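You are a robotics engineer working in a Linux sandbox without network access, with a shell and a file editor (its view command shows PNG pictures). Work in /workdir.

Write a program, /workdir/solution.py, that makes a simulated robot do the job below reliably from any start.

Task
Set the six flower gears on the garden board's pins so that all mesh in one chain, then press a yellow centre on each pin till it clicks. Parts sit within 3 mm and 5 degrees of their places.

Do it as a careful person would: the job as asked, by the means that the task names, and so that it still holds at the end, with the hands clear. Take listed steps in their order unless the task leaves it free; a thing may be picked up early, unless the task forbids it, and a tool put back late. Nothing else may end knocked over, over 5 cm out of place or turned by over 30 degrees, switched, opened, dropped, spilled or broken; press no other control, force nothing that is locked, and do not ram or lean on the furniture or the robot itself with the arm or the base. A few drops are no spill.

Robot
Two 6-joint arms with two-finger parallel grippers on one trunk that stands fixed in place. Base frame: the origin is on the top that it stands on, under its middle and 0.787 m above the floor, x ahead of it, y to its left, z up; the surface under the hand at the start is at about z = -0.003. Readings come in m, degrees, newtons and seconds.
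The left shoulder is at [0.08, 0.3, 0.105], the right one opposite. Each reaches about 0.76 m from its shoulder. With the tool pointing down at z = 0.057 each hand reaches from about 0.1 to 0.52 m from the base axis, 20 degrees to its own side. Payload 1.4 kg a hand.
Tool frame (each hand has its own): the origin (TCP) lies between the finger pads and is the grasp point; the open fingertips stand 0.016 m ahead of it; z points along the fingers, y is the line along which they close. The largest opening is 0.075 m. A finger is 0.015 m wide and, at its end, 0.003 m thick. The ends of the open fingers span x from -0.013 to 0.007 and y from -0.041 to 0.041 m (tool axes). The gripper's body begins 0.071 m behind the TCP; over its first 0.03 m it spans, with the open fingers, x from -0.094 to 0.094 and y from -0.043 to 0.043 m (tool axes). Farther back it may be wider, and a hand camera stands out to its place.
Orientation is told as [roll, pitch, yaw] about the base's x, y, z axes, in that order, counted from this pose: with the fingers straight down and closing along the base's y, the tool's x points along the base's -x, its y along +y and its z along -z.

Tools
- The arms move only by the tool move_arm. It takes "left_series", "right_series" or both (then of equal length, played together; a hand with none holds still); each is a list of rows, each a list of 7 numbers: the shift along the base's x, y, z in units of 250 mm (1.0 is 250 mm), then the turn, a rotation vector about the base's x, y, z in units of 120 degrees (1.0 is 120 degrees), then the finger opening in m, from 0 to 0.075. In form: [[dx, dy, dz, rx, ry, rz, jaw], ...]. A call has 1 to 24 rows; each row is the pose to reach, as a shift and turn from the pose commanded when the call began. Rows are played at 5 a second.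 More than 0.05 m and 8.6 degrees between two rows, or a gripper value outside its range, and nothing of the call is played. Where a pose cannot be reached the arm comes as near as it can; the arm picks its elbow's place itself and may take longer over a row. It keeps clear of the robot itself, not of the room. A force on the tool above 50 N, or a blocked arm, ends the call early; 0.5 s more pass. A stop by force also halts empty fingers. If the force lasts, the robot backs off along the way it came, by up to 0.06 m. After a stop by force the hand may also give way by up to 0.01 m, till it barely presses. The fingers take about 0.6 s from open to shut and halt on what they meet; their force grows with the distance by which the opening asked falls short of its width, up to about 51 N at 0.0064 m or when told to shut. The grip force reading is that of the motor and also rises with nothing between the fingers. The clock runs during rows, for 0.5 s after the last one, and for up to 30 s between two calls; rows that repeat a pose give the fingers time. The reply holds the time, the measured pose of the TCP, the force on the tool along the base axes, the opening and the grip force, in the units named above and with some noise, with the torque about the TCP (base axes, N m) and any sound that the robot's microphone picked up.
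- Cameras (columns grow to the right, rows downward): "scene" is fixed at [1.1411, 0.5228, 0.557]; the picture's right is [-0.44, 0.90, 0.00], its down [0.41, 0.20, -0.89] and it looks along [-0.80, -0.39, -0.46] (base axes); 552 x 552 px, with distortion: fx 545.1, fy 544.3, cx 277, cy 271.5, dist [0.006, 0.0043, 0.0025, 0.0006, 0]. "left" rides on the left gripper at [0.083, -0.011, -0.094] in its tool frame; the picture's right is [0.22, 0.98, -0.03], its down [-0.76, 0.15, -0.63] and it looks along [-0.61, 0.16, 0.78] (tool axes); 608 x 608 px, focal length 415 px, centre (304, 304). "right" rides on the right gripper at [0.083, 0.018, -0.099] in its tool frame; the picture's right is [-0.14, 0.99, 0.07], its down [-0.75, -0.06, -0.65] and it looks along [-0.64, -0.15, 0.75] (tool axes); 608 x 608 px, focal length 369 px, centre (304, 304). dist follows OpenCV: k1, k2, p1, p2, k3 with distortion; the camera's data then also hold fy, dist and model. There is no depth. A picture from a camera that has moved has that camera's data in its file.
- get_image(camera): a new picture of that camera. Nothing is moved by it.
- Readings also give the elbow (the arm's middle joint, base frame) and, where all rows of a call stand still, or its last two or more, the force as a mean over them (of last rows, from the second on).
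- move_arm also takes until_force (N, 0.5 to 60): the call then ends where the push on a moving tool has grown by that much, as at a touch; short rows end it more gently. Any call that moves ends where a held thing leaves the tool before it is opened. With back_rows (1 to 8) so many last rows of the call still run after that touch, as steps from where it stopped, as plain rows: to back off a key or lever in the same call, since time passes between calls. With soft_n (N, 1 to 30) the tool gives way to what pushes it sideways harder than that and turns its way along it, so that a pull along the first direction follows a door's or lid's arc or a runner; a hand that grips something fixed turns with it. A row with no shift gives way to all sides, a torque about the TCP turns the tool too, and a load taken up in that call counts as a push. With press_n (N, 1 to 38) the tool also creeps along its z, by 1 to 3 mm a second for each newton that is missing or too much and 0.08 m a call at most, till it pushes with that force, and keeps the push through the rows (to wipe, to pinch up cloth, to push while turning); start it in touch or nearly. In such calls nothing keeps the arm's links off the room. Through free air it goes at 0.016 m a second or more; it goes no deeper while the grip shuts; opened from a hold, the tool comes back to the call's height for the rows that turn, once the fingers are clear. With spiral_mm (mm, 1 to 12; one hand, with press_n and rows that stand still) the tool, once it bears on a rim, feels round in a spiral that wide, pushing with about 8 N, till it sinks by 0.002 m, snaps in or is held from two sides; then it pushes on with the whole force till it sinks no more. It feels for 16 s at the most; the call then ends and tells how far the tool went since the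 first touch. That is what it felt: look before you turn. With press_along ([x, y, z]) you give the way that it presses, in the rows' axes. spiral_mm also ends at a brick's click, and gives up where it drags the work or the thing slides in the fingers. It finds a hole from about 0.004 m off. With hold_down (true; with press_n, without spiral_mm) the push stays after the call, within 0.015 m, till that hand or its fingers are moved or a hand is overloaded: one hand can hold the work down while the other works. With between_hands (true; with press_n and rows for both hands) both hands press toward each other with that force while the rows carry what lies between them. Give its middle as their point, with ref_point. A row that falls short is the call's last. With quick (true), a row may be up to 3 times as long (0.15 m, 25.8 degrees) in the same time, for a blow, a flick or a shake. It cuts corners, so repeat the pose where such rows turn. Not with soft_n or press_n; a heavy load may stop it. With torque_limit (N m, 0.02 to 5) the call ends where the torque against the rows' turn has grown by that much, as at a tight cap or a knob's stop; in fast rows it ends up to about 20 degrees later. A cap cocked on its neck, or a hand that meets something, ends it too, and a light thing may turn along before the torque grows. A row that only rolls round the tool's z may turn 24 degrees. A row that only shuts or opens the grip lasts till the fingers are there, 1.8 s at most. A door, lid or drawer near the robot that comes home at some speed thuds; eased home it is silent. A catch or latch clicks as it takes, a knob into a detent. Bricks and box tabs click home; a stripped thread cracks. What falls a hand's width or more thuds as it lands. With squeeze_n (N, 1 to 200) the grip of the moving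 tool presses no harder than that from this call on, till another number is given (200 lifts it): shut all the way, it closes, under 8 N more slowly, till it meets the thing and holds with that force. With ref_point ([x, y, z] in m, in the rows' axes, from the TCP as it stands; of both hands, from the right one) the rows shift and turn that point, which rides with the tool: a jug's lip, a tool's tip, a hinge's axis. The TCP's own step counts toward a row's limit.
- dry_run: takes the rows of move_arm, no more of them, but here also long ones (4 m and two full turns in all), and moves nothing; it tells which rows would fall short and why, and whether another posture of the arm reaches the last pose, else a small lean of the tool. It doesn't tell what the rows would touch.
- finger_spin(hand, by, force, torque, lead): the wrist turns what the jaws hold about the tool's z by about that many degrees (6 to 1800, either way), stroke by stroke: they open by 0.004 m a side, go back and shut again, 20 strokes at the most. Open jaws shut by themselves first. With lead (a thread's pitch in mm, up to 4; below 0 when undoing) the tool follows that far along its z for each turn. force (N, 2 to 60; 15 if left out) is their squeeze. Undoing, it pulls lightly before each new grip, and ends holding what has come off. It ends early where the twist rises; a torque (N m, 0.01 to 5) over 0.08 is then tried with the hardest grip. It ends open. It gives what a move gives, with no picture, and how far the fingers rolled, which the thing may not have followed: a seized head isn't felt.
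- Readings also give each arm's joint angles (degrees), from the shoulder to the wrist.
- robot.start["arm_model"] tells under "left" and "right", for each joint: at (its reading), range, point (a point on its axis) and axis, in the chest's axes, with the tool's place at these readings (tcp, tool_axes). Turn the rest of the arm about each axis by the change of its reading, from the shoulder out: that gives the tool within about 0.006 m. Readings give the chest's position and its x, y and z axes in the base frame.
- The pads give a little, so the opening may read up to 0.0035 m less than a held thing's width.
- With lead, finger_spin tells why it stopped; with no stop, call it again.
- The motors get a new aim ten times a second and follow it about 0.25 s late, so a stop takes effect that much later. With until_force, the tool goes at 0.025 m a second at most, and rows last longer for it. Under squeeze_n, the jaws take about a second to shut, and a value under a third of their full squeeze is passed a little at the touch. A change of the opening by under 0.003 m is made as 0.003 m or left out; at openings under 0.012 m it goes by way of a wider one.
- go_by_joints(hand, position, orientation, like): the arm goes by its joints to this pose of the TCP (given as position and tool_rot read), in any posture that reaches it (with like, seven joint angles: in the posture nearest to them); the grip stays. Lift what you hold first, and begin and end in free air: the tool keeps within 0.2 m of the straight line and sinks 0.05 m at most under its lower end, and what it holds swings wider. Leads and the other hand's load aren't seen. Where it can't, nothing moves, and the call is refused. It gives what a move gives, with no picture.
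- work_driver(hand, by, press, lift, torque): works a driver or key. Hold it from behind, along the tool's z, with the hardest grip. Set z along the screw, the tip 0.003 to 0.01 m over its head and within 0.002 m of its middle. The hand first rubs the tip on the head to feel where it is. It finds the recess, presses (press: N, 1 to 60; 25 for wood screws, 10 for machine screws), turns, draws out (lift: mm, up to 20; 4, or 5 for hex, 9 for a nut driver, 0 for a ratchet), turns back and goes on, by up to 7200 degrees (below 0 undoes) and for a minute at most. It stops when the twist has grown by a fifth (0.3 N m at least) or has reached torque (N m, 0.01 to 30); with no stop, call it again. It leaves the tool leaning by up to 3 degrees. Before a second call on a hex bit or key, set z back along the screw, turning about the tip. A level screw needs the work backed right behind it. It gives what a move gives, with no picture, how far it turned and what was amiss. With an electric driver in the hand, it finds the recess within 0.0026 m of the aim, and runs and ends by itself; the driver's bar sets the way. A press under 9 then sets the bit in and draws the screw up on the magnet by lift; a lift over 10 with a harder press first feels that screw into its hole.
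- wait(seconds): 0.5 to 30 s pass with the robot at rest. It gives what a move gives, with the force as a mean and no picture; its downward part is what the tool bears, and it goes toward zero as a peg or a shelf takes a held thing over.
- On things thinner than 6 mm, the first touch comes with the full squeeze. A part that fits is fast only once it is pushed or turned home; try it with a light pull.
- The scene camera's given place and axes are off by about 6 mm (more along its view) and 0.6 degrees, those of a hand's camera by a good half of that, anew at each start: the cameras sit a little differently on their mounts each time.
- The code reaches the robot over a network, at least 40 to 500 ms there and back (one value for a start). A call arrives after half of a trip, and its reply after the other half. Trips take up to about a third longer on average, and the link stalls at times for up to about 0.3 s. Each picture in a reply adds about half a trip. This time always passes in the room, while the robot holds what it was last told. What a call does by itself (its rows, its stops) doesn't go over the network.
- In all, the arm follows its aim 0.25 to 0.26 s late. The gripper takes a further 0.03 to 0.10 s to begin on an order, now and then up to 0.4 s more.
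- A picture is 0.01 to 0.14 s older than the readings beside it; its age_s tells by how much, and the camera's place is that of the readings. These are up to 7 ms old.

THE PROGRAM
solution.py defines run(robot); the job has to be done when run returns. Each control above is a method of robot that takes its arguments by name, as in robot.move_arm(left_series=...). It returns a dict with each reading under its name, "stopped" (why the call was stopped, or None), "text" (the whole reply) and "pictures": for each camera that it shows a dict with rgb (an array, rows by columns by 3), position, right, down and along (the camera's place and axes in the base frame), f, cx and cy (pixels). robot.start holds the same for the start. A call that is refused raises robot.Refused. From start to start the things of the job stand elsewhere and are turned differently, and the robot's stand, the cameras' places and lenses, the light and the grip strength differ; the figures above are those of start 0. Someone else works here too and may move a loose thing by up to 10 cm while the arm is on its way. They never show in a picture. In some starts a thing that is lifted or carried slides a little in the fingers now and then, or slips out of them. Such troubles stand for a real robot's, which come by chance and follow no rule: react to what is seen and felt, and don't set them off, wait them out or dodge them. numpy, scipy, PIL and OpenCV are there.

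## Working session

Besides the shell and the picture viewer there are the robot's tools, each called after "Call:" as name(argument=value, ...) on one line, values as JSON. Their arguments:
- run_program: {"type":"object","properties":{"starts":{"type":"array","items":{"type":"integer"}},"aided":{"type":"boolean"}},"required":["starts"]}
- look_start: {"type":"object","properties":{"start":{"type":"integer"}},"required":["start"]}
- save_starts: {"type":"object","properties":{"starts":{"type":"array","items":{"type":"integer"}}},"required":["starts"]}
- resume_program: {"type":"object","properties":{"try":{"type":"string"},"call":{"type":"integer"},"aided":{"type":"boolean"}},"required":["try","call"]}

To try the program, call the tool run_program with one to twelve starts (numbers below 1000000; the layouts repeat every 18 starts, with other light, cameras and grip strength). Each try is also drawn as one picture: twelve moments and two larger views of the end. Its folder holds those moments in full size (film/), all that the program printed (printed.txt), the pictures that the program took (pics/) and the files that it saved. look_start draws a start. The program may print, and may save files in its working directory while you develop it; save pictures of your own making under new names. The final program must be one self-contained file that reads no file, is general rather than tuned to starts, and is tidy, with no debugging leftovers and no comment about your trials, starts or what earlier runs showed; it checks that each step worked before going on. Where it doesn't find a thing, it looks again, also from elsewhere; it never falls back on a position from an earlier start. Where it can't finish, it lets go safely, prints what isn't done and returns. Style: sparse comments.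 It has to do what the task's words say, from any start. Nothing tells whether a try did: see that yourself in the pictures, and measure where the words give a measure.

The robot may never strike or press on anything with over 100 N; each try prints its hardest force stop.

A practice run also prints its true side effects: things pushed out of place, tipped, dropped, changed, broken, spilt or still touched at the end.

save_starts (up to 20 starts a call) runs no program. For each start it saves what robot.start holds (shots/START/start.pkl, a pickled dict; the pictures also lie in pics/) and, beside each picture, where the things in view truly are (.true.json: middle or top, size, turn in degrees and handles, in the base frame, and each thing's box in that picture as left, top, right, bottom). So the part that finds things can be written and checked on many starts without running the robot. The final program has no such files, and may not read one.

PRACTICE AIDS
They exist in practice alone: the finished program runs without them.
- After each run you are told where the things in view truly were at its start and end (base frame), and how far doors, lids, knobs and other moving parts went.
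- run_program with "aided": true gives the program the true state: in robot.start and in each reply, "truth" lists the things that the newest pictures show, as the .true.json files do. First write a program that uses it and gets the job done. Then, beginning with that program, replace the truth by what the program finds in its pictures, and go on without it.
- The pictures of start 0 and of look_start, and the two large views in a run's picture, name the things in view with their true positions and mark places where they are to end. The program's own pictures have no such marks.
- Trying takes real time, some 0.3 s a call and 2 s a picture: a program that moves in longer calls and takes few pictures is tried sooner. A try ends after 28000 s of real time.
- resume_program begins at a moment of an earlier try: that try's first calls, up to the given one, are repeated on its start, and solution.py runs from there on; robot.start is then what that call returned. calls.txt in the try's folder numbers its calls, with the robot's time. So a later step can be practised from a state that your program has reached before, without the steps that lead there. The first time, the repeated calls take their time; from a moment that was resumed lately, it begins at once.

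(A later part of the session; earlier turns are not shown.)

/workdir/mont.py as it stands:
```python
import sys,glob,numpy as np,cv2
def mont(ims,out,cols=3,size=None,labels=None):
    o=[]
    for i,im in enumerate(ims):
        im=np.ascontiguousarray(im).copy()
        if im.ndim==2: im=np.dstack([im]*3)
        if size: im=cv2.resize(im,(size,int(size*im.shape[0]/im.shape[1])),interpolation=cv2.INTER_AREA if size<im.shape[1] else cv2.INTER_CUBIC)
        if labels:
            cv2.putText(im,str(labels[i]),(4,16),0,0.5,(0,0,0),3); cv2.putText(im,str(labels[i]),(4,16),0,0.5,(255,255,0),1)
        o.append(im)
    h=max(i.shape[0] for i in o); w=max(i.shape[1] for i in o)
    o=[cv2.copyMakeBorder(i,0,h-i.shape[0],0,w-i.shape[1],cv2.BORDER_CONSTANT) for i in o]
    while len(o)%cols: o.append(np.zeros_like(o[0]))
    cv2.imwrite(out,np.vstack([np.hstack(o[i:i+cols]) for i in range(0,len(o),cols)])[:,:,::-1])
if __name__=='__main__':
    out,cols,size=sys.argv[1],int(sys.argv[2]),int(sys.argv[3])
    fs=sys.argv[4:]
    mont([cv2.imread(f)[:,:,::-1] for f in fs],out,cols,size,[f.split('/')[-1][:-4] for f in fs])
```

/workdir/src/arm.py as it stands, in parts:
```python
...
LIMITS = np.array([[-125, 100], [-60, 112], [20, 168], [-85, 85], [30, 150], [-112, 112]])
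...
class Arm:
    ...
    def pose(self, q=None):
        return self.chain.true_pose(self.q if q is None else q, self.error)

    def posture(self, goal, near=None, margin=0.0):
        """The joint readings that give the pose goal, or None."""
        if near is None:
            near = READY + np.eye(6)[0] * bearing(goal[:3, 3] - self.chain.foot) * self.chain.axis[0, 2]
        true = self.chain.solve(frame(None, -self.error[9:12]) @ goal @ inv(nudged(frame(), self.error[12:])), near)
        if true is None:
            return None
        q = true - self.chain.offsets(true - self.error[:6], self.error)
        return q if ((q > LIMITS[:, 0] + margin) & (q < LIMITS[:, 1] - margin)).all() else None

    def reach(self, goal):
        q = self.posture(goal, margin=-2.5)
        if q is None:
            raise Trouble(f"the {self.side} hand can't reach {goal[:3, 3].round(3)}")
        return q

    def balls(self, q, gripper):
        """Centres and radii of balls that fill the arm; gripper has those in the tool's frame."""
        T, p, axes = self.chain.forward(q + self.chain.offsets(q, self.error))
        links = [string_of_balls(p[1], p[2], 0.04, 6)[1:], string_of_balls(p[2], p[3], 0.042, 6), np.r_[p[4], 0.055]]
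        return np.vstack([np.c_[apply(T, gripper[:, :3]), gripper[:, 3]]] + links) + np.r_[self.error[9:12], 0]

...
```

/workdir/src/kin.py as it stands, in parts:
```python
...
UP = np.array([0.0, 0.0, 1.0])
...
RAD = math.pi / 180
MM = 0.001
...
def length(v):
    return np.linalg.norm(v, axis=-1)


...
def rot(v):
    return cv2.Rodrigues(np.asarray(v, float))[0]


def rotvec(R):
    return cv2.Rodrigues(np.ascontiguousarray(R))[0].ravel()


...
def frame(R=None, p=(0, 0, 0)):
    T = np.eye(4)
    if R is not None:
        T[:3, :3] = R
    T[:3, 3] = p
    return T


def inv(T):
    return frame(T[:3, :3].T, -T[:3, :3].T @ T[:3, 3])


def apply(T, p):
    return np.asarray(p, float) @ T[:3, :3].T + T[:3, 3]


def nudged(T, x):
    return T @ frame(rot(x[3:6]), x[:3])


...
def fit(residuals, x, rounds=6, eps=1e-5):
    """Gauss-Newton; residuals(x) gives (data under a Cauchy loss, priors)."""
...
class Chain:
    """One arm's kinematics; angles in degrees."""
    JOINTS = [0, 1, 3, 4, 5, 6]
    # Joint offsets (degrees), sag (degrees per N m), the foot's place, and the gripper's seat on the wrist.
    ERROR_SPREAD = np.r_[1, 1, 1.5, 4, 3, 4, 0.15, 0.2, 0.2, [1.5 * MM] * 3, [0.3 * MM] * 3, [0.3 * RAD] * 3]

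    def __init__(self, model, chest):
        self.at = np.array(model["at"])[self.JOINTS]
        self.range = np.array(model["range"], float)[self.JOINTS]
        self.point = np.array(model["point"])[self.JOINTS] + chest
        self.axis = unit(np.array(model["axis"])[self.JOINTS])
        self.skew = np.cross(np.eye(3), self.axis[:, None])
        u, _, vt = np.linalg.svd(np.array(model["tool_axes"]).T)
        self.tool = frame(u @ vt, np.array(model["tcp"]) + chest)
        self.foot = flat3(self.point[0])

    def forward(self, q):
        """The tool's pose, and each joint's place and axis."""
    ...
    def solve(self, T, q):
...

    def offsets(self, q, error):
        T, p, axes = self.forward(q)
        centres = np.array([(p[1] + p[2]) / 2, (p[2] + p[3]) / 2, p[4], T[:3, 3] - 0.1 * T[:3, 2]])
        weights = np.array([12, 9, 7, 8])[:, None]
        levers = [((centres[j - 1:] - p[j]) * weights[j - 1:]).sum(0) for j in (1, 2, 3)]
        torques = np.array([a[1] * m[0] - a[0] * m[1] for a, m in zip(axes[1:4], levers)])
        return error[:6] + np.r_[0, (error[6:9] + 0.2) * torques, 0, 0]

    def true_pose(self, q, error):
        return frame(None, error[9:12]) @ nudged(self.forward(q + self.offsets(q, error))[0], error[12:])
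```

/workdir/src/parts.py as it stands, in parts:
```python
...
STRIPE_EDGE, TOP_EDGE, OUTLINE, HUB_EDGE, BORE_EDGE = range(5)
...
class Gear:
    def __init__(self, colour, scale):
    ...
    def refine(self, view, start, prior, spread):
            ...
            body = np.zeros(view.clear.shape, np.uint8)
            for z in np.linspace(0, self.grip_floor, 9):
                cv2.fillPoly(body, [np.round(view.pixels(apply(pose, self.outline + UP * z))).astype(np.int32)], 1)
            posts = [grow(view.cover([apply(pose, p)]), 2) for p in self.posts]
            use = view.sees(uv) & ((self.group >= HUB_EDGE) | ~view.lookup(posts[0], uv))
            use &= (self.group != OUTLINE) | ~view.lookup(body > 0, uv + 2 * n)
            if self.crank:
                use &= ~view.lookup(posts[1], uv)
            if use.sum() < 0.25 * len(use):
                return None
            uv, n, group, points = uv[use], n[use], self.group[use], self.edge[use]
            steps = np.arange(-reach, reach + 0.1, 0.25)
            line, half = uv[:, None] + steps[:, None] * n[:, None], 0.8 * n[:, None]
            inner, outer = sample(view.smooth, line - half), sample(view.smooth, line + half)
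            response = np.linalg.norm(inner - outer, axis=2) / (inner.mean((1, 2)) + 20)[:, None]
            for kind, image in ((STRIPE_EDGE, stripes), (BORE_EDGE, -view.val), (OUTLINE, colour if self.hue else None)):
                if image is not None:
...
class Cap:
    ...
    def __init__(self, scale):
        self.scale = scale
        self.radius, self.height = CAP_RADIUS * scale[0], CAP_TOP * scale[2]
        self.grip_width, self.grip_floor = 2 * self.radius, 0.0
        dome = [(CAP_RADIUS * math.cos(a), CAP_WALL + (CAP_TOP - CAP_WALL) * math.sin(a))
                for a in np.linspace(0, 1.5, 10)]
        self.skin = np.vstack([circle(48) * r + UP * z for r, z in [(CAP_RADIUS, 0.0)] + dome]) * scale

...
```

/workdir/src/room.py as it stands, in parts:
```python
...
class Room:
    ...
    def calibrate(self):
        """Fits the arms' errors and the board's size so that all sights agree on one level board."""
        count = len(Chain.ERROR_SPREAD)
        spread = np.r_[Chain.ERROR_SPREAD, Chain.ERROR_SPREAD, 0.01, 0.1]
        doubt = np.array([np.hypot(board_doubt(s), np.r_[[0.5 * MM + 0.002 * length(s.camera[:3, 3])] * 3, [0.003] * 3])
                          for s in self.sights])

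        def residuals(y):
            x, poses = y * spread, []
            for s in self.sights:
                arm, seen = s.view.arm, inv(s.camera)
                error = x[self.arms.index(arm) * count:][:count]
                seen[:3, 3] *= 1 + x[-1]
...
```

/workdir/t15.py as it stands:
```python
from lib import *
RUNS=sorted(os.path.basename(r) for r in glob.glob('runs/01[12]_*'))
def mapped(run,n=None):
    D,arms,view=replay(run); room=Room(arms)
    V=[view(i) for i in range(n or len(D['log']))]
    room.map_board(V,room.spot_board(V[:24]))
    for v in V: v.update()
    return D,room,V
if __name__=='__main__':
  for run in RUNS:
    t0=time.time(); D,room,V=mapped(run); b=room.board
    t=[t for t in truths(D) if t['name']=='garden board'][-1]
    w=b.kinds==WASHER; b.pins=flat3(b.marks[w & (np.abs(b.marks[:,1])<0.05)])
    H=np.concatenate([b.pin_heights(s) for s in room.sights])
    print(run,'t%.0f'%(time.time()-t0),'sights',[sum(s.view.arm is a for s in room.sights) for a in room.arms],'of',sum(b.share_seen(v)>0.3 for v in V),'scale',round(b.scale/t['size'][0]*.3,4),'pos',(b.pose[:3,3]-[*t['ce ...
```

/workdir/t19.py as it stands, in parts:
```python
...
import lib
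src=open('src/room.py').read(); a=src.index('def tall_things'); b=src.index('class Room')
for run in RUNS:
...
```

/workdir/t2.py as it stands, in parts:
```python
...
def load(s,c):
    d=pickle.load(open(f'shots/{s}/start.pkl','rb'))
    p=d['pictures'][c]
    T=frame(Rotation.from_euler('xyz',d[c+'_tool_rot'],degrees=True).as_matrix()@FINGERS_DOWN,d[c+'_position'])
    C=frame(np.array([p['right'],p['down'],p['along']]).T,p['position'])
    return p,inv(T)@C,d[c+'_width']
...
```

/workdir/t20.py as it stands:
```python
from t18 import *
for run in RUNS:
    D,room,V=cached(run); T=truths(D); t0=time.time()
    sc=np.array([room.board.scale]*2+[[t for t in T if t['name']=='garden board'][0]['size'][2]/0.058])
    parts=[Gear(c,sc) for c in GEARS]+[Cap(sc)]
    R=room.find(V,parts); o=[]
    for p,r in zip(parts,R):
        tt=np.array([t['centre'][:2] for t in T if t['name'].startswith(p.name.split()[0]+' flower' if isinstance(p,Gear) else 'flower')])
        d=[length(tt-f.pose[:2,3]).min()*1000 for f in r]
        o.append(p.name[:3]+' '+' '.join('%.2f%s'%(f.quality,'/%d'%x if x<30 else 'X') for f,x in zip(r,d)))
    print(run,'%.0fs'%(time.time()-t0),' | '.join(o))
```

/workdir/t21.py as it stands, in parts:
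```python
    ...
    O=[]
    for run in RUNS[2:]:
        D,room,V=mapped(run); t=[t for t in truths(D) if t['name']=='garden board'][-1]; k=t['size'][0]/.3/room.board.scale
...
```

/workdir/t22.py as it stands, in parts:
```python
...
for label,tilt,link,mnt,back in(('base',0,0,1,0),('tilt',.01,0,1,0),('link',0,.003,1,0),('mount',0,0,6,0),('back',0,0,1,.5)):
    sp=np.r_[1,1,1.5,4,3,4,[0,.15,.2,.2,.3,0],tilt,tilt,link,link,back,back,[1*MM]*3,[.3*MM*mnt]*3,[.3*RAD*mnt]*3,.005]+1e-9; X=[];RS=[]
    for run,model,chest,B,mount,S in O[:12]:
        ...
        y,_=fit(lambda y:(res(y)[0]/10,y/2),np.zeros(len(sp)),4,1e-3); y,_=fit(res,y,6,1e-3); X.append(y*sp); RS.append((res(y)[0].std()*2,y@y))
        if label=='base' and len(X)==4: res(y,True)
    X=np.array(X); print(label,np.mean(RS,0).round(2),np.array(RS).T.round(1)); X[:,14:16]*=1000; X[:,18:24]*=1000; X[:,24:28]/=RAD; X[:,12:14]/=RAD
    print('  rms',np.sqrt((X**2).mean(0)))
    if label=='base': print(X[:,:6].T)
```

```bash
cd /workdir && sed -i "s/^for label,tilt,link,mnt,back in.*/for label,tilt,link,mnt,back,foot,tcp in(('foot',0,0,1,0,15,.3),('tcp',0,0,1,0,1,15),('foot+tilt',.02,0,1,0,15,.3),('every',.02,.003,6,.3,15,10)):/; s/\[1\*MM\]\*3,\[.3\*MM\*mnt\]\*3/[foot*MM]*3,[tcp*MM]*3/; s/if label=='base' and len(X)==4/if label=='every' and len(X)==4/; s/if label=='base': print(X\[:,:6\].T)/if label=='foot+tilt': print(X[:,[0,1,2,3,4,5,12,13,18,19,20,27]].T)/" t22.py && python t22.py
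```

```text
foot [0.76 5.12] [[0.8 0.8 1.1 1.1 0.4 0.5 1.1 0.7 0.7 0.6 0.9 0.5]
 [8.6 5.7 5.8 9.1 2.9 4.3 3.3 2.8 3.8 4.7 5.2 5.3]]
  rms [0.94 0.74 0.85 2.6  1.34 2.52 0.   0.12 0.07 0.05 0.14 0.   0.   0.   0.   0.   0.   0.   9.71 6.7  2.45 0.05 0.05 0.06 0.13 0.15 0.04 0.09]
tcp [ 0.96 15.96] [[ 1.1  0.9  1.4  2.   1.1  0.5  1.   0.7  0.7  0.6  0.9  0.5]
 [26.9 19.2 37.9 37.9 12.3  4.9  6.6  2.6 15.8  9.   8.4  9.8]]
  rms [0.9  1.29 1.2  2.9  1.34 2.49 0.   0.13 0.07 0.04 0.12 0.   0.   0.   0.   0.   0.   0.   1.88 1.37 0.56 0.86 1.58 5.25 0.13 0.18 0.01 0.59]
foot+tilt [0.42 6.  ] [[ 0.4  0.4  0.3  0.5  0.2  0.5  0.4  0.4  0.4  0.5  0.4  0.4]
 [ 9.8  7.6  6.9 10.4  2.6  4.2  5.1  3.5  4.7  5.5  6.3  5.3]]
  rms [ 0.95  0.2   0.42  2.67  1.26  2.53  0.    0.13  0.05  0.03  0.31  0.    0.17  0.9   0.    0.    0.    0.   10.33  6.75  2.24  0.05  0.05  0.05  0.12  0.17  0.04  0.09]
[[ -1.93   1.19   0.82  -0.97   0.44  -1.35  -0.32   0.4   -0.03   0.17  -1.13   0.61]
 [ -0.13   0.11  -0.07  -0.    -0.39  -0.33   0.16  -0.02  -0.08  -0.2    0.22  -0.23]
 [ -0.48  -0.36   0.09   0.45  -0.6   -0.02  -0.24  -0.43  -0.44  -0.65  -0.18  -0.53]
 [  2.64  -2.88   2.19   5.51  -2.61   1.69  -1.01  -0.4   -2.87  -1.29  -2.52  -2.87]
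 [ -0.79  -1.83   0.96   0.67  -1.51  -0.79  -0.05   0.33  -0.06   0.8   -2.44   2.01]
 [  1.34   2.29   3.29  -4.63   1.41   0.36  -1.72   3.37  -0.76   0.94   0.98  -4.32]
 [  0.01  -0.28   0.14  -0.32  -0.     0.26   0.1    0.02   0.02   0.11   0.04   0.24]
 [ -0.84  -0.86  -1.08  -1.28  -0.84  -0.34  -1.34  -0.82  -0.72  -0.46  -1.13  -0.51]
 [  6.94   1.13  19.34  23.58  -8.84  -1.72   0.52   3.12  -9.62  -6.02  -5.14  -7.32]
 [-10.19 -16.65   3.61   7.06   7.25   3.51  -3.13  -3.73  -0.32   0.27   0.78   3.7 ]
 [ -1.6    2.32   1.61  -0.92   2.11   0.24   1.56   0.64   2.69   0.91   4.43   3.72]
 [ -0.17  -0.14   0.11   0.05   0.04   0.12  -0.03  -0.05  -0.02  -0.    -0.09  -0.01]]
[  38.   -5.   81.   72.   84. -111.] [-0.44  0.93 -0.08] [-0.01  0.08  0.12] [0.07 0.08 0.2 ] [0.1  0.08 0.03]
[ 17. -10.  83.  79.  74. -95.] [-0.65 -0.75  0.38] [-0.01 -0.06 -0.2 ] [0.17 0.09 0.23] [0.1  0.07 0.04]
[ 38.  -8.  80.  80.  60. 106.] [0.21 0.16 0.09] [0.06 0.01 0.03] [0.06 0.06 0.22] [0.19 0.12 0.03]
[ 15.  -8.  80.  80.  60. 105.] [ 0.12  0.03 -0.29] [-0.09  0.04  0.08] [0.06 0.05 0.24] [0.23 0.19 0.04]
[ 55.  -5.  79.  74.  92. 104.] [ 0.23 -0.59 -0.06] [-0.05 -0.07 -0.09] [0.05 0.07 0.19] [0.14 0.09 0.04]
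[  55.   15.   55.   80.  120. -105.] [ 0.67  0.93 -0.24] [ 0.05 -0.07  0.04] [0.09 0.09 0.29] [0.2  0.17 0.04]
[ -8.  -8.  81.  79.  60. 105.] [0.23 0.42 0.09] [0.07 0.1  0.25] [0.1  0.11 0.34] [0.36 0.27 0.07]
[  35.   14.   56.   79.  120. -105.] [-0.54 -1.1   0.24] [ 0.34  0.13 -0.26] [0.4  0.36 0.97] [0.42 0.3  0.12]
every [0.37 4.54] [[0.4 0.4 0.2 0.5 0.2 0.4 0.4 0.4 0.3 0.5 0.3 0.3]
 [7.1 6.1 5.7 9.3 2.2 3.9 3.1 2.6 2.5 2.5 5.1 4.3]]
  rms [ 0.93  0.2   0.35  2.61  1.25  2.08  0.    0.13  0.05  0.02  0.07  0.    0.17  0.94  0.57  0.29  0.02  0.13 10.4   6.75  1.49  1.18  0.41  1.78  0.19  0.19  0.42  0.09]
```

```bash
cd /workdir && cat > t22.py <<'EOF'
from lib import *
O=pickle.load(open('v/allsights.pkl','rb'))
def torques(ch,q):
    T,p,axes=ch.forward(q)
    C=np.array([(p[1]+p[2])/2,(p[2]+p[3])/2,p[4],apply(T,[-0.04,0,-0.09])]); w=np.array([12,9,7,8])[:,None]
    return np.array([0]+[np.cross(axes[j],((C[min(j-1,3):]-p[j])*w[min(j-1,3):]).sum(0))[2]*-1 for j in range(1,6)])
for label,tilt,wt,ax1 in(('foot+tilt',.02,0,0),('tcp tilt',0,.02,0),('both',.02,.02,0),('carriage',.02,0,.02)):
    sp=np.r_[1,1,1,4,3,4,[0,.15,.2,.2,.3,0],tilt,tilt,wt,wt,ax1,ax1,[15*MM]*3,[.3*MM]*3,[.3*RAD]*3,.005]+1e-9; X=[];RS=[]
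    for run,model,chest,B,mount,S in O:
        ch=Chain(model,np.array(chest)); TQ=[torques(ch,q) for q,c,d in S]
        def res(y,raw=False):
            x=y*sp; E=[]
            for (q,c,d),tq in zip(S,TQ):
                T,p,ax=ch.forward(q+x[:6]+(x[6:12]+0.1)*tq)
                T=frame(rot([x[14],x[15],0])@T[:3,:3],T[:3,3]-ch.foot+x[16]*ax[1]+x[17]*np.cross(ax[1],UP))
                T=inv(B@frame(rot(UP*x[27])))@frame(rot([x[12],x[13],0]),x[18:21]+ch.foot)@nudged(T,x[21:27])@mount@inv(c)
                E.append(np.r_[T[:3,3],rotvec(T[:3,:3])]/np.hypot(d,np.r_[[.0005+.002*length(c[:3,3])]*3,[.003]*3]))
            return np.ravel(E),y/2
        y,_=fit(lambda y:(res(y)[0]/20,y/2),np.zeros(len(sp)),4,1e-3); y,_=fit(res,y,6,1e-3); X.append(y*sp); RS.append((res(y)[0].std(),y@y))
    X=np.array(X); print(label,np.mean(RS,0).round(3)); X[:,16:24]*=1000; X[:,24:28]/=RAD; X[:,12:16]/=RAD
    print('  mean',X.mean(0)[:21]); print('  std ',X.std(0)[:21])
EOF
python t22.py
```

```text
foot+tilt [0.41 9.17]
  mean [-0.13 -0.05 -0.27  0.25 -0.04 -0.12  0.   -0.05  0.01  0.13  0.31  0.    0.03 -0.81 -0.   -0.    0.   -0.    2.87 -0.16  0.35]
  std  [ 0.9   0.38  0.29  2.91  1.39  2.53  0.    0.02  0.06  0.1   0.38  0.    0.29  0.35  0.    0.    0.    0.   11.35  5.48  2.38]
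tcp tilt [0.46 9.39]
  mean [-0.2  -0.09 -0.08  0.17 -0.06 -0.26  0.   -0.07  0.02  0.12  0.32 -0.    0.   -0.    0.02 -0.76  0.   -0.   -0.6  -0.09  3.88]
  std  [ 0.9   0.38  0.47  2.92  1.4   2.59  0.    0.03  0.09  0.11  0.36  0.    0.    0.    0.26  0.32  0.    0.   10.84  5.75  3.98]
both [0.4  9.08]
  mean [-0.14 -0.05 -0.22  0.28 -0.06 -0.14  0.   -0.06  0.01  0.13  0.32  0.    0.04 -0.67 -0.02 -0.16 -0.   -0.    2.36 -0.15  1.21]
  std  [ 0.91  0.43  0.3   2.89  1.4   2.54  0.    0.02  0.06  0.11  0.37  0.    0.34  0.37  0.21  0.16  0.    0.   11.12  5.55  2.64]
carriage [0.4  8.58]
  mean [-0.18  0.05 -0.3   0.2  -0.05 -0.18  0.   -0.06  0.01  0.1   0.34 -0.    0.02 -0.78 -0.   -0.   -0.03 -1.84  3.72 -0.2   0.85]
  std  [ 0.88  0.33  0.3   2.86  1.4   2.48  0.    0.02  0.07  0.09  0.35  0.    0.32  0.38  0.    0.    1.18  2.53 11.42  5.72  2.38]
```

```bash
cd /workdir && python - <<'EOF'
s=open('src/kin.py').read()
a=s.index("    # Joint offsets (degrees)"); b=s.index("    def __init__(self, model, chest)")
s=s[:a]+'''    # Joint offsets (degrees), sag (degrees per N m), the foot's shift and tilt, and the gripper's seat on the wrist.
    ERROR_SPREAD = np.r_[1, 0.5, 0.5, 3.5, 2, 3, 0.04, 0.08, 0.15, 0.5, 12 * MM, 8 * MM, 3 * MM, 0.4 * RAD, 0.9 * RAD,
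                         [0.3 * MM] * 3, [0.3 * RAD] * 3]
    SAG = np.array([0.05, 0.11, 0.23, 0.4])

'''+s[b:]
a=s.index("    def offsets(self")
s=s[:a]+'''    def offsets(self, q, error):
        T, p, axes = self.forward(q)
        centres = np.array([(p[1] + p[2]) / 2, (p[2] + p[3]) / 2, p[4], apply(T, [-0.04, 0, -0.09])])
        weights = np.array([12, 9, 7, 8])[:, None]
        levers = [((centres[j - 1:] - p[j]) * weights[j - 1:]).sum(0) for j in (1, 2, 3, 4)]
        torques = np.array([a[1] * m[0] - a[0] * m[1] for a, m in zip(axes[1:5], levers)])
        return error[:6] + np.r_[0, (error[6:10] + self.SAG) * torques, 0]

    def stand(self, error):
        R = rot([error[13], error[14], 0])
        return frame(R, self.foot - R @ self.foot + error[10:13])

    def true_pose(self, q, error):
        return self.stand(error) @ nudged(self.forward(q + self.offsets(q, error))[0], error[15:])

    def readings_for(self, goal, error, near):
        true = self.solve(inv(self.stand(error)) @ goal @ inv(nudged(frame(), error[15:])), near)
        return None if true is None else true - self.offsets(true - error[:6], error)
'''
open('src/kin.py','w').write(s)
s=open('src/arm.py').read()
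a=s.index("        true = self.chain.solve("); b=s.index("    def reach(self")
s=s[:a]+'''        q = self.chain.readings_for(goal, self.error, near)
        return q if q is not None and ((q > LIMITS[:, 0] + margin) & (q < LIMITS[:, 1] - margin)).all() else None

'''+s[b:]
s=s.replace('''        T, p, axes = self.chain.forward(q + self.chain.offsets(q, self.error))
''','''        T, p, _ = self.chain.forward(q + self.chain.offsets(q, self.error))
        stand = self.chain.stand(self.error)
        T, p = stand @ T, apply(stand, p)
''').replace(" + links) + np.r_[self.error[9:12], 0]"," + links)")
open('src/arm.py','w').write(s)
s=open('src/room.py').read()
s=s.replace("np.r_[[0.5 * MM + 0.002 * length(s.camera[:3, 3])] * 3, [0.003] * 3]","np.r_[[0.4 * MM + 0.001 * length(s.camera[:3, 3])] * 3, [0.002] * 3]")
open('src/room.py','w').write(s)
s=open('src/parts.py').read()
s=s.replace("if use.sum() < 0.25 * len(use):","if use.mean() < 0.25 or use[self.group == STRIPE_EDGE].mean() < 0.1:")
open('src/parts.py','w').write(s)
s=open('t20.py').read()
s=s.replace("d=[length(tt-f.pose[:2,3])","sh=room.board.pose[:2,3]-[t for t in T if t['name']=='garden board'][0]['centre'][:2]\n        d=[length(tt+sh-f.pose[:2,3])").replace("for f,x in zip(r,d)))","for f,x in zip(r,d) if f.quality>.4))").replace("for run in RUNS:","for run in RUNS[2:]:")
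open('t20.py','w').write(s)
EOF
rm v/map_*; python t15.py | cut -c1-110; python t20.py
```

```text
011_start1 t3 sights [6, 5] of 10 scale 1.006 pos [-2.16  3.49 -3.84] res 0.47 washers [ 8 10  9  9  8  8  3] 
011_start8 t3 sights [8, 3] of 11 scale 1.0092 pos [-0.14 -0.1  -3.94] res 0.62 washers [ 6  7 10 11  9  9  2]
012_start19 t6 sights [11, 9] of 20 scale 1.0005 pos [-2.52  5.11 -0.09] res 0.6 washers [17 19 18 19 17 18  9
012_start22 t5 sights [6, 8] of 14 scale 0.997 pos [-22.31  -2.41   3.26] res 0.53 washers [ 9 13 12 11 11  8 
012_start23 t3 sights [5, 5] of 7 scale 1.0024 pos [ 2.45 -2.34 -2.71] res 0.53 washers [6 5 6 3 6 3] [23 11  
012_start26 t6 sights [11, 9] of 20 scale 1.0006 pos [-2.47  1.2  -0.48] res 0.59 washers [18 18 17 19 16 16  
012_start29 t6 sights [10, 11] of 19 scale 0.9979 pos [ 6.28 -1.16 -1.05] res 0.58 washers [17 16 17 15 15 17 
012_start33 t5 sights [12, 7] of 18 scale 0.9982 pos [10.96 -8.46 -3.3 ] res 0.48 washers [15 15 18 17 15 14  
012_start19 18s whi 0.80/6 | blu 0.71/1 | pin 0.68/3 | ora 0.66/3 | pur 0.66/3 | red 0.69/2 | yel 1.00/4 1.00/3 1.00/1 1.00/1 1.00/2 0.85/2 0.45X
012_start22 20s whi 0.83/1 | blu 0.69/3 | pin 0.66/1 | ora 0.62/3 | pur 0.71/4 | red 0.76/2 | yel 1.00/1 1.00/0 1.00/3 1.00/2 1.00/1 0.99/5
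012_start23 18s whi 0.86/3 | blu 0.71/1 | pin 0.69/1 | ora 0.67/3 | pur 0.72/3 | red 0.68/2 | yel 1.00/1 1.00/0 1.00/1 1.00/2 1.00/0 0.91/3
012_start26 19s whi 0.84/5 | blu 0.69/1 | pin 0.64/7 | ora 0.74/1 | pur 0.67/2 | red 0.69/3 | yel 1.00/2 1.00/1 1.00/1 1.00/0 1.00/1 1.00/0
012_start29 17s whi 0.96/0 | blu 0.73/1 | pin 0.71/0 | ora 0.68/0 | pur 0.72/2 | red 0.79/0 | yel 1.00/2 1.00/1 1.00/5 0.90/3 0.78/0 0.66/0
012_start33 18s whi 0.77/3 | blu 0.74/4 | pin 0.70/2 0.49X | ora 0.68/2 | pur 0.74/5 | red 0.73/2 | yel 1.00/6 1.00/5 1.00/2 1.00/3 0.97/5 0.85/1
```

```bash
cd /workdir && ls && wc -l src/* && cat src/kin.py src/view.py
```

```text
dump.py
lib.py
mont.py
pics
runs
shots
solution.py
src
src_old1
start0
t1.py
t10.py
t11.py
t12.py
t13.py
t14.py
t15.py
t16.py
t17.py
t18.py
t19.py
t2.py
t20.py
t21.py
t22.py
t3.py
t4.py
t5.py
t6.py
t7.py
t8.py
t9.py
v
  179 src/arm.py
  311 src/board.py
  187 src/kin.py
   20 src/log.py
  221 src/parts.py
   46 src/probe1.py
   51 src/probe2.py
   24 src/probe3.py
   13 src/probe4.py
   38 src/probe_base.py
  205 src/room.py
  132 src/view.py
 1427 total
"""Sets six flower gears on the garden board's pins so that they mesh, then clicks a yellow centre onto each pin.

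The hand cameras survey the table and map the board, and the arms are calibrated against that map.
Every pick and placement is then steered by the hand's camera and checked with it.
"""
import math
from itertools import permutations, product
from types import SimpleNamespace as Record

import cv2
import numpy as np

UP = np.array([0.0, 0.0, 1.0])
FINGERS_DOWN = np.diag([-1.0, 1.0, -1.0])
RAD = math.pi / 180
MM = 0.001


class Trouble(Exception):
    """A step that did not work."""


# ---------------------------------------------------------------- geometry

def length(v):
    return np.linalg.norm(v, axis=-1)


def unit(v):
    return np.asarray(v, float) / (length(v)[..., None] + 1e-12)


def wrap(angle, period=360.0):
    return (angle + period / 2) % period - period / 2


def bearing(v):
    return math.atan2(v[1], v[0]) / RAD


def rot(v):
    return cv2.Rodrigues(np.asarray(v, float))[0]


def rotvec(R):
    return cv2.Rodrigues(np.ascontiguousarray(R))[0].ravel()


def spin(degrees):
    return rot(UP * degrees * RAD)


def frame(R=None, p=(0, 0, 0)):
    T = np.eye(4)
    if R is not None:
        T[:3, :3] = R
    T[:3, 3] = p
    return T


def inv(T):
    return frame(T[:3, :3].T, -T[:3, :3].T @ T[:3, 3])


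def apply(T, p):
    return np.asarray(p, float) @ T[:3, :3].T + T[:3, 3]


def nudged(T, x):
    return T @ frame(rot(x[3:6]), x[:3])


def raised(T, height):
    return frame(None, UP * height) @ T


def slant(T):
    return math.acos(np.clip(T[2, 2], -1, 1)) / RAD


def circle(count, start=0.0):
    a = start + np.arange(count) * 2 * math.pi / count
    return np.c_[np.cos(a), np.sin(a), np.zeros(count)]


def box(xs, ys, zs):
    return np.array([[x, y, z] for x in xs for y in ys for z in zs], float)


def cylinder(radius, low, high, x=0.0):
    return np.vstack([circle(16) * radius + [x, 0, z] for z in (low, high)])


def flat3(xy, z=0.0):
    xy = np.asarray(xy, float)[..., :2]
    return np.concatenate([xy, np.full(xy.shape[:-1] + (1,), z)], -1)


def tool_axes(yaw, lean):
    """Fingers down, leaning outward by lean, facing yaw (degrees)."""
    return spin(yaw) @ rot([0, -lean * RAD, 0]) @ FINGERS_DOWN


def fit(residuals, x, rounds=6, eps=1e-5):
    """Gauss-Newton; residuals(x) gives (data under a Cauchy loss, priors)."""
    x = np.array(x, float)
    for _ in range(rounds):
        data, prior = residuals(x)
        r = np.r_[data, prior]
        J = np.array([np.concatenate(residuals(x + d)) - r for d in np.eye(len(x)) * eps]).T / eps
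        w = np.r_[1 / (1 + (data / 2) ** 2), np.ones(len(prior))]
        H = J.T @ (J * w[:, None]) + 1e-9 * np.eye(len(x))
        step = np.linalg.solve(H, -J.T @ (w * r))
        x += step
        if step @ H @ step < 0.01:
            break
    return x, np.linalg.inv(H)


class Chain:
    """One arm's kinematics; angles in degrees."""
    JOINTS = [0, 1, 3, 4, 5, 6]
    # Joint offsets (degrees), sag (degrees per N m), the foot's shift and tilt, and the gripper's seat on the wrist.
    ERROR_SPREAD = np.r_[1, 0.5, 0.5, 3.5, 2, 3, 0.04, 0.08, 0.15, 0.5, 12 * MM, 8 * MM, 3 * MM, 0.4 * RAD, 0.9 * RAD,
                         [0.3 * MM] * 3, [0.3 * RAD] * 3]
    SAG = np.array([0.05, 0.11, 0.23, 0.4])

    def __init__(self, model, chest):
        self.at = np.array(model["at"])[self.JOINTS]
        self.range = np.array(model["range"], float)[self.JOINTS]
        self.point = np.array(model["point"])[self.JOINTS] + chest
        self.axis = unit(np.array(model["axis"])[self.JOINTS])
        self.skew = np.cross(np.eye(3), self.axis[:, None])
        u, _, vt = np.linalg.svd(np.array(model["tool_axes"]).T)
        self.tool = frame(u @ vt, np.array(model["tcp"]) + chest)
        self.foot = flat3(self.point[0])

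    def forward(self, q):
        """The tool's pose, and each joint's place and axis."""
        a = ((q - self.at) * RAD)[:, None, None]
        turns = np.eye(3) + np.sin(a) * self.skew + (1 - np.cos(a)) * (self.skew @ self.skew)
        R, t, points, axes = np.eye(3), np.zeros(3), np.empty((6, 3)), np.empty((6, 3))
        for j in range(6):
            points[j], axes[j] = R @ self.point[j] + t, R @ self.axis[j]
            R = R @ turns[j]
            t = points[j] - R @ self.point[j]
        return frame(R, t) @ self.tool, points, axes

    def motions(self, q):
        """The tool's pose, and its shift and turn per radian of each joint."""
        T, points, axes = self.forward(q)
        arm = T[:3, 3] - points
        return T, np.hstack([axes[:, [1, 2, 0]] * arm[:, [2, 0, 1]] - axes[:, [2, 0, 1]] * arm[:, [1, 2, 0]], axes])

    def solve(self, T, q):
        weight = np.array([1, 1, 1, 0.2, 0.2, 0.2])
        for _ in range(20):
            now, J = self.motions(q)
            e = np.concatenate([T[:3, 3] - now[:3, 3], rotvec(T[:3, :3] @ now[:3, :3].T)]) * weight
            if e @ e < 1e-9:
                return q
            J = J * weight
            step = J @ np.linalg.solve(J.T @ J + 1e-5 * np.eye(6), e) / RAD
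            new = np.clip(q + step * min(1.0, 30 / np.abs(step).max()), self.range[:, 0] - 2, self.range[:, 1] + 2)
            if np.abs(new - q).max() < 1e-4:
                break
            q = new
        return None

    def offsets(self, q, error):
        T, p, axes = self.forward(q)
        centres = np.array([(p[1] + p[2]) / 2, (p[2] + p[3]) / 2, p[4], apply(T, [-0.04, 0, -0.09])])
        weights = np.array([12, 9, 7, 8])[:, None]
        levers = [((centres[j - 1:] - p[j]) * weights[j - 1:]).sum(0) for j in (1, 2, 3, 4)]
        torques = np.array([a[1] * m[0] - a[0] * m[1] for a, m in zip(axes[1:5], levers)])
        return error[:6] + np.r_[0, (error[6:10] + self.SAG) * torques, 0]

    def stand(self, error):
        R = rot([error[13], error[14], 0])
        return frame(R, self.foot - R @ self.foot + error[10:13])

    def true_pose(self, q, error):
        return self.stand(error) @ nudged(self.forward(q + self.offsets(q, error))[0], error[15:])

    def readings_for(self, goal, error, near):
        true = self.solve(inv(self.stand(error)) @ goal @ inv(nudged(frame(), error[15:])), near)
        return None if true is None else true - self.offsets(true - error[:6], error)


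# ---------------------------------------------------------------- pictures

def sample(image, uv):
    flat = np.nan_to_num(uv.reshape(-1, 2)).astype(np.float32)
    count = len(flat)
    grid = np.zeros((count // 1024 + 1, 1024, 2), np.float32)
    grid.reshape(-1, 2)[:count] = flat
    out = cv2.remap(image, grid, None, cv2.INTER_LINEAR, borderMode=cv2.BORDER_REPLICATE)
    return out.reshape((-1,) + image.shape[2:])[:count].reshape(uv.shape[:-1] + image.shape[2:])


def peak(response, steps, reach=1.5):
    """Sub-pixel place and height of the maximum along the last axis."""
    top = response.max(-1, keepdims=True)
    near = np.abs(steps - steps[response.argmax(-1)][..., None]) <= reach
    w = np.maximum(response - 0.6 * top, 0) * near + 1e-9 * near
    return (w * steps).sum(-1) / w.sum(-1), top[..., 0]


def blur(image, sigma):
    return cv2.GaussianBlur(image, (0, 0), sigma)


def grow(mask, radius):
    disc = cv2.getStructuringElement(cv2.MORPH_ELLIPSE, (2 * radius + 1,) * 2)
    return cv2.dilate(mask.astype(np.uint8), disc) > 0


def shrink(mask, radius):
    return ~grow(~mask, radius)


class View:
    def __init__(self, picture, arm=None):
        self.arm, self.q = arm, arm and arm.q
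        self.rgb = np.ascontiguousarray(picture["rgb"], np.uint8)
        self.size = np.array(self.rgb.shape[1::-1])
        self.f = np.array([picture["f"], picture.get("fy", picture["f"])])
        self.centre = np.array([picture["cx"], picture["cy"]]) - 0.5
        u, _, vt = np.linalg.svd(np.array([picture["right"], picture["down"], picture["along"]]).T)
        self.pose = frame(u @ vt, picture["position"])
        self.smooth = blur(self.rgb.astype(np.float32), 0.7)
        self.clear = np.ones(self.rgb.shape[:2], bool)
        self.hue, self.sat, self.val = cv2.split(cv2.cvtColor(blur(self.smooth, 0.8), cv2.COLOR_RGB2HSV))

    def update(self):
        self.pose = self.arm.pose(self.q) @ self.arm.mount

    def pixels(self, p):
        return self.f * p[..., :2] / np.maximum(p[..., 2:], 1e-3) + self.centre

    def project(self, p):
        return self.pixels(apply(inv(self.pose), p))

    def rays(self, uv):
        return flat3((np.asarray(uv, float) - self.centre) / self.f, 1.0)

    def on_plane(self, uv, z, pose=None):
        pose = self.pose if pose is None else pose
        d = self.rays(uv) @ pose[:3, :3].T
        return pose[:3, 3] + d * (z - pose[2, 3]) / np.minimum(d[..., 2:], -1e-3)

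    def lookup(self, mask, uv, margin=2):
        inside = ((uv >= margin) & (uv <= self.size - 1 - margin)).all(-1)
        ij = np.clip(np.round(uv), 0, self.size - 1).astype(int)
        return inside & mask[ij[..., 1], ij[..., 0]]

    def sees(self, uv, margin=2):
        return self.lookup(self.clear, uv, margin)

    def cover(self, hulls):
        """Mask of convex bodies, each given by its corners in the camera's frame."""
        mask = np.zeros(self.rgb.shape[:2], np.uint8)
        for hull in hulls:
            hull = hull[hull[:, 2] > 0.01]
            if len(hull) > 2:
                cv2.fillConvexPoly(mask, cv2.convexHull(np.round(self.pixels(hull)).astype(np.int32)), 1)
        return mask > 0

    def hide(self, hulls):
        self.clear = self.clear & ~grow(self.cover(hulls), 3)

    def normals(self, p, tangent):
        uv = self.pixels(p)
        t = self.pixels(p + 1e-4 * tangent) - uv
        t /= np.linalg.norm(t, axis=-1, keepdims=True) + 1e-12
        return uv, np.stack([t[..., 1], -t[..., 0]], -1)


# ---------------------------------------------------------------- the gripper in its own camera

FINGER_OUTLINE = np.array([[-33.4, 0.75, -15], [-7, 0, 16.5], [5.25, 0, 15.5], [5.25, 2.5, 16.1], [5.1, 6.3, -4]]) * MM
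FINGER_SECTIONS = [(16.5, -7, 5.5, 3), (-16, -35, 6, 9), (-50, -60, 9, 27), (-75, -68, 10, 26)]


def gripper_hulls(width):
    sections = [box((back, front), (0, thick), (z,)) * MM + [0, width / 2, 0]
                for z, back, front, thick in FINGER_SECTIONS]
    fingers = [np.vstack(pair) * [1, side, 1] for pair in zip(sections, sections[1:]) for side in (1, -1)]
    return fingers + [box((-0.07, 0.012), (-0.055, 0.055), (-0.068, -0.12))]


def find_mount(view, mount, width):
    """The camera's true place on the gripper, from the outline of the fingers."""
    shares = [np.linspace(0.1, 0.9, n)[:, None] for n in (14, 6, 4, 12)]
    pieces = list(zip(FINGER_OUTLINE, FINGER_OUTLINE[1:], shares))
    outline = np.vstack([a + t * (b - a) for a, b, t in pieces]) + [0, width / 2, 0]
    tangent = np.vstack([unit(b - a) + 0 * t for a, b, t in pieces])
    outline, tangent = np.array([outline, outline * [1, -1, 1]]), np.array([tangent, tangent * [-1, 1, -1]])
    grey = view.smooth.mean(2)
    level = np.log(grey + 20)
    shifts = np.mgrid[-26:27, -26:27].reshape(2, -1).T[:, None]
    steps = np.arange(-4, 4.1, 0.25)
    x = np.zeros(6)
    for coarse in (True, False, False):
        to_camera = inv(nudged(mount, x))
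        uv, n = view.normals(apply(to_camera, outline), tangent @ to_camera[:3, :3].T)
        for k in range(2 if coarse else 0):
            contrast = sample(level, uv[k] + shifts + 2 * n[k]) - sample(level, uv[k] + shifts - 2 * n[k])
            uv[k] += shifts[np.minimum(contrast, 0.5).sum(1).argmax()]
        line = uv[..., None, :] + steps[:, None] * n[..., None, :]
        offset, _ = peak(sample(grey, line + 0.7 * n[..., None, :]) - sample(grey, line - 0.7 * n[..., None, :]), steps)
        edge = uv + offset[..., None] * n

        def residuals(y):
            miss = ((view.pixels(apply(inv(nudged(mount, y)), outline)) - edge) * n).sum(-1)
            return miss.ravel() / 0.5, y / [0.003, 0.003, 0.005, 0.006, 0.006, 0.006]

        x, _ = fit(residuals, x)
    return nudged(mount, x), np.abs(residuals(x)[0]).mean()
```

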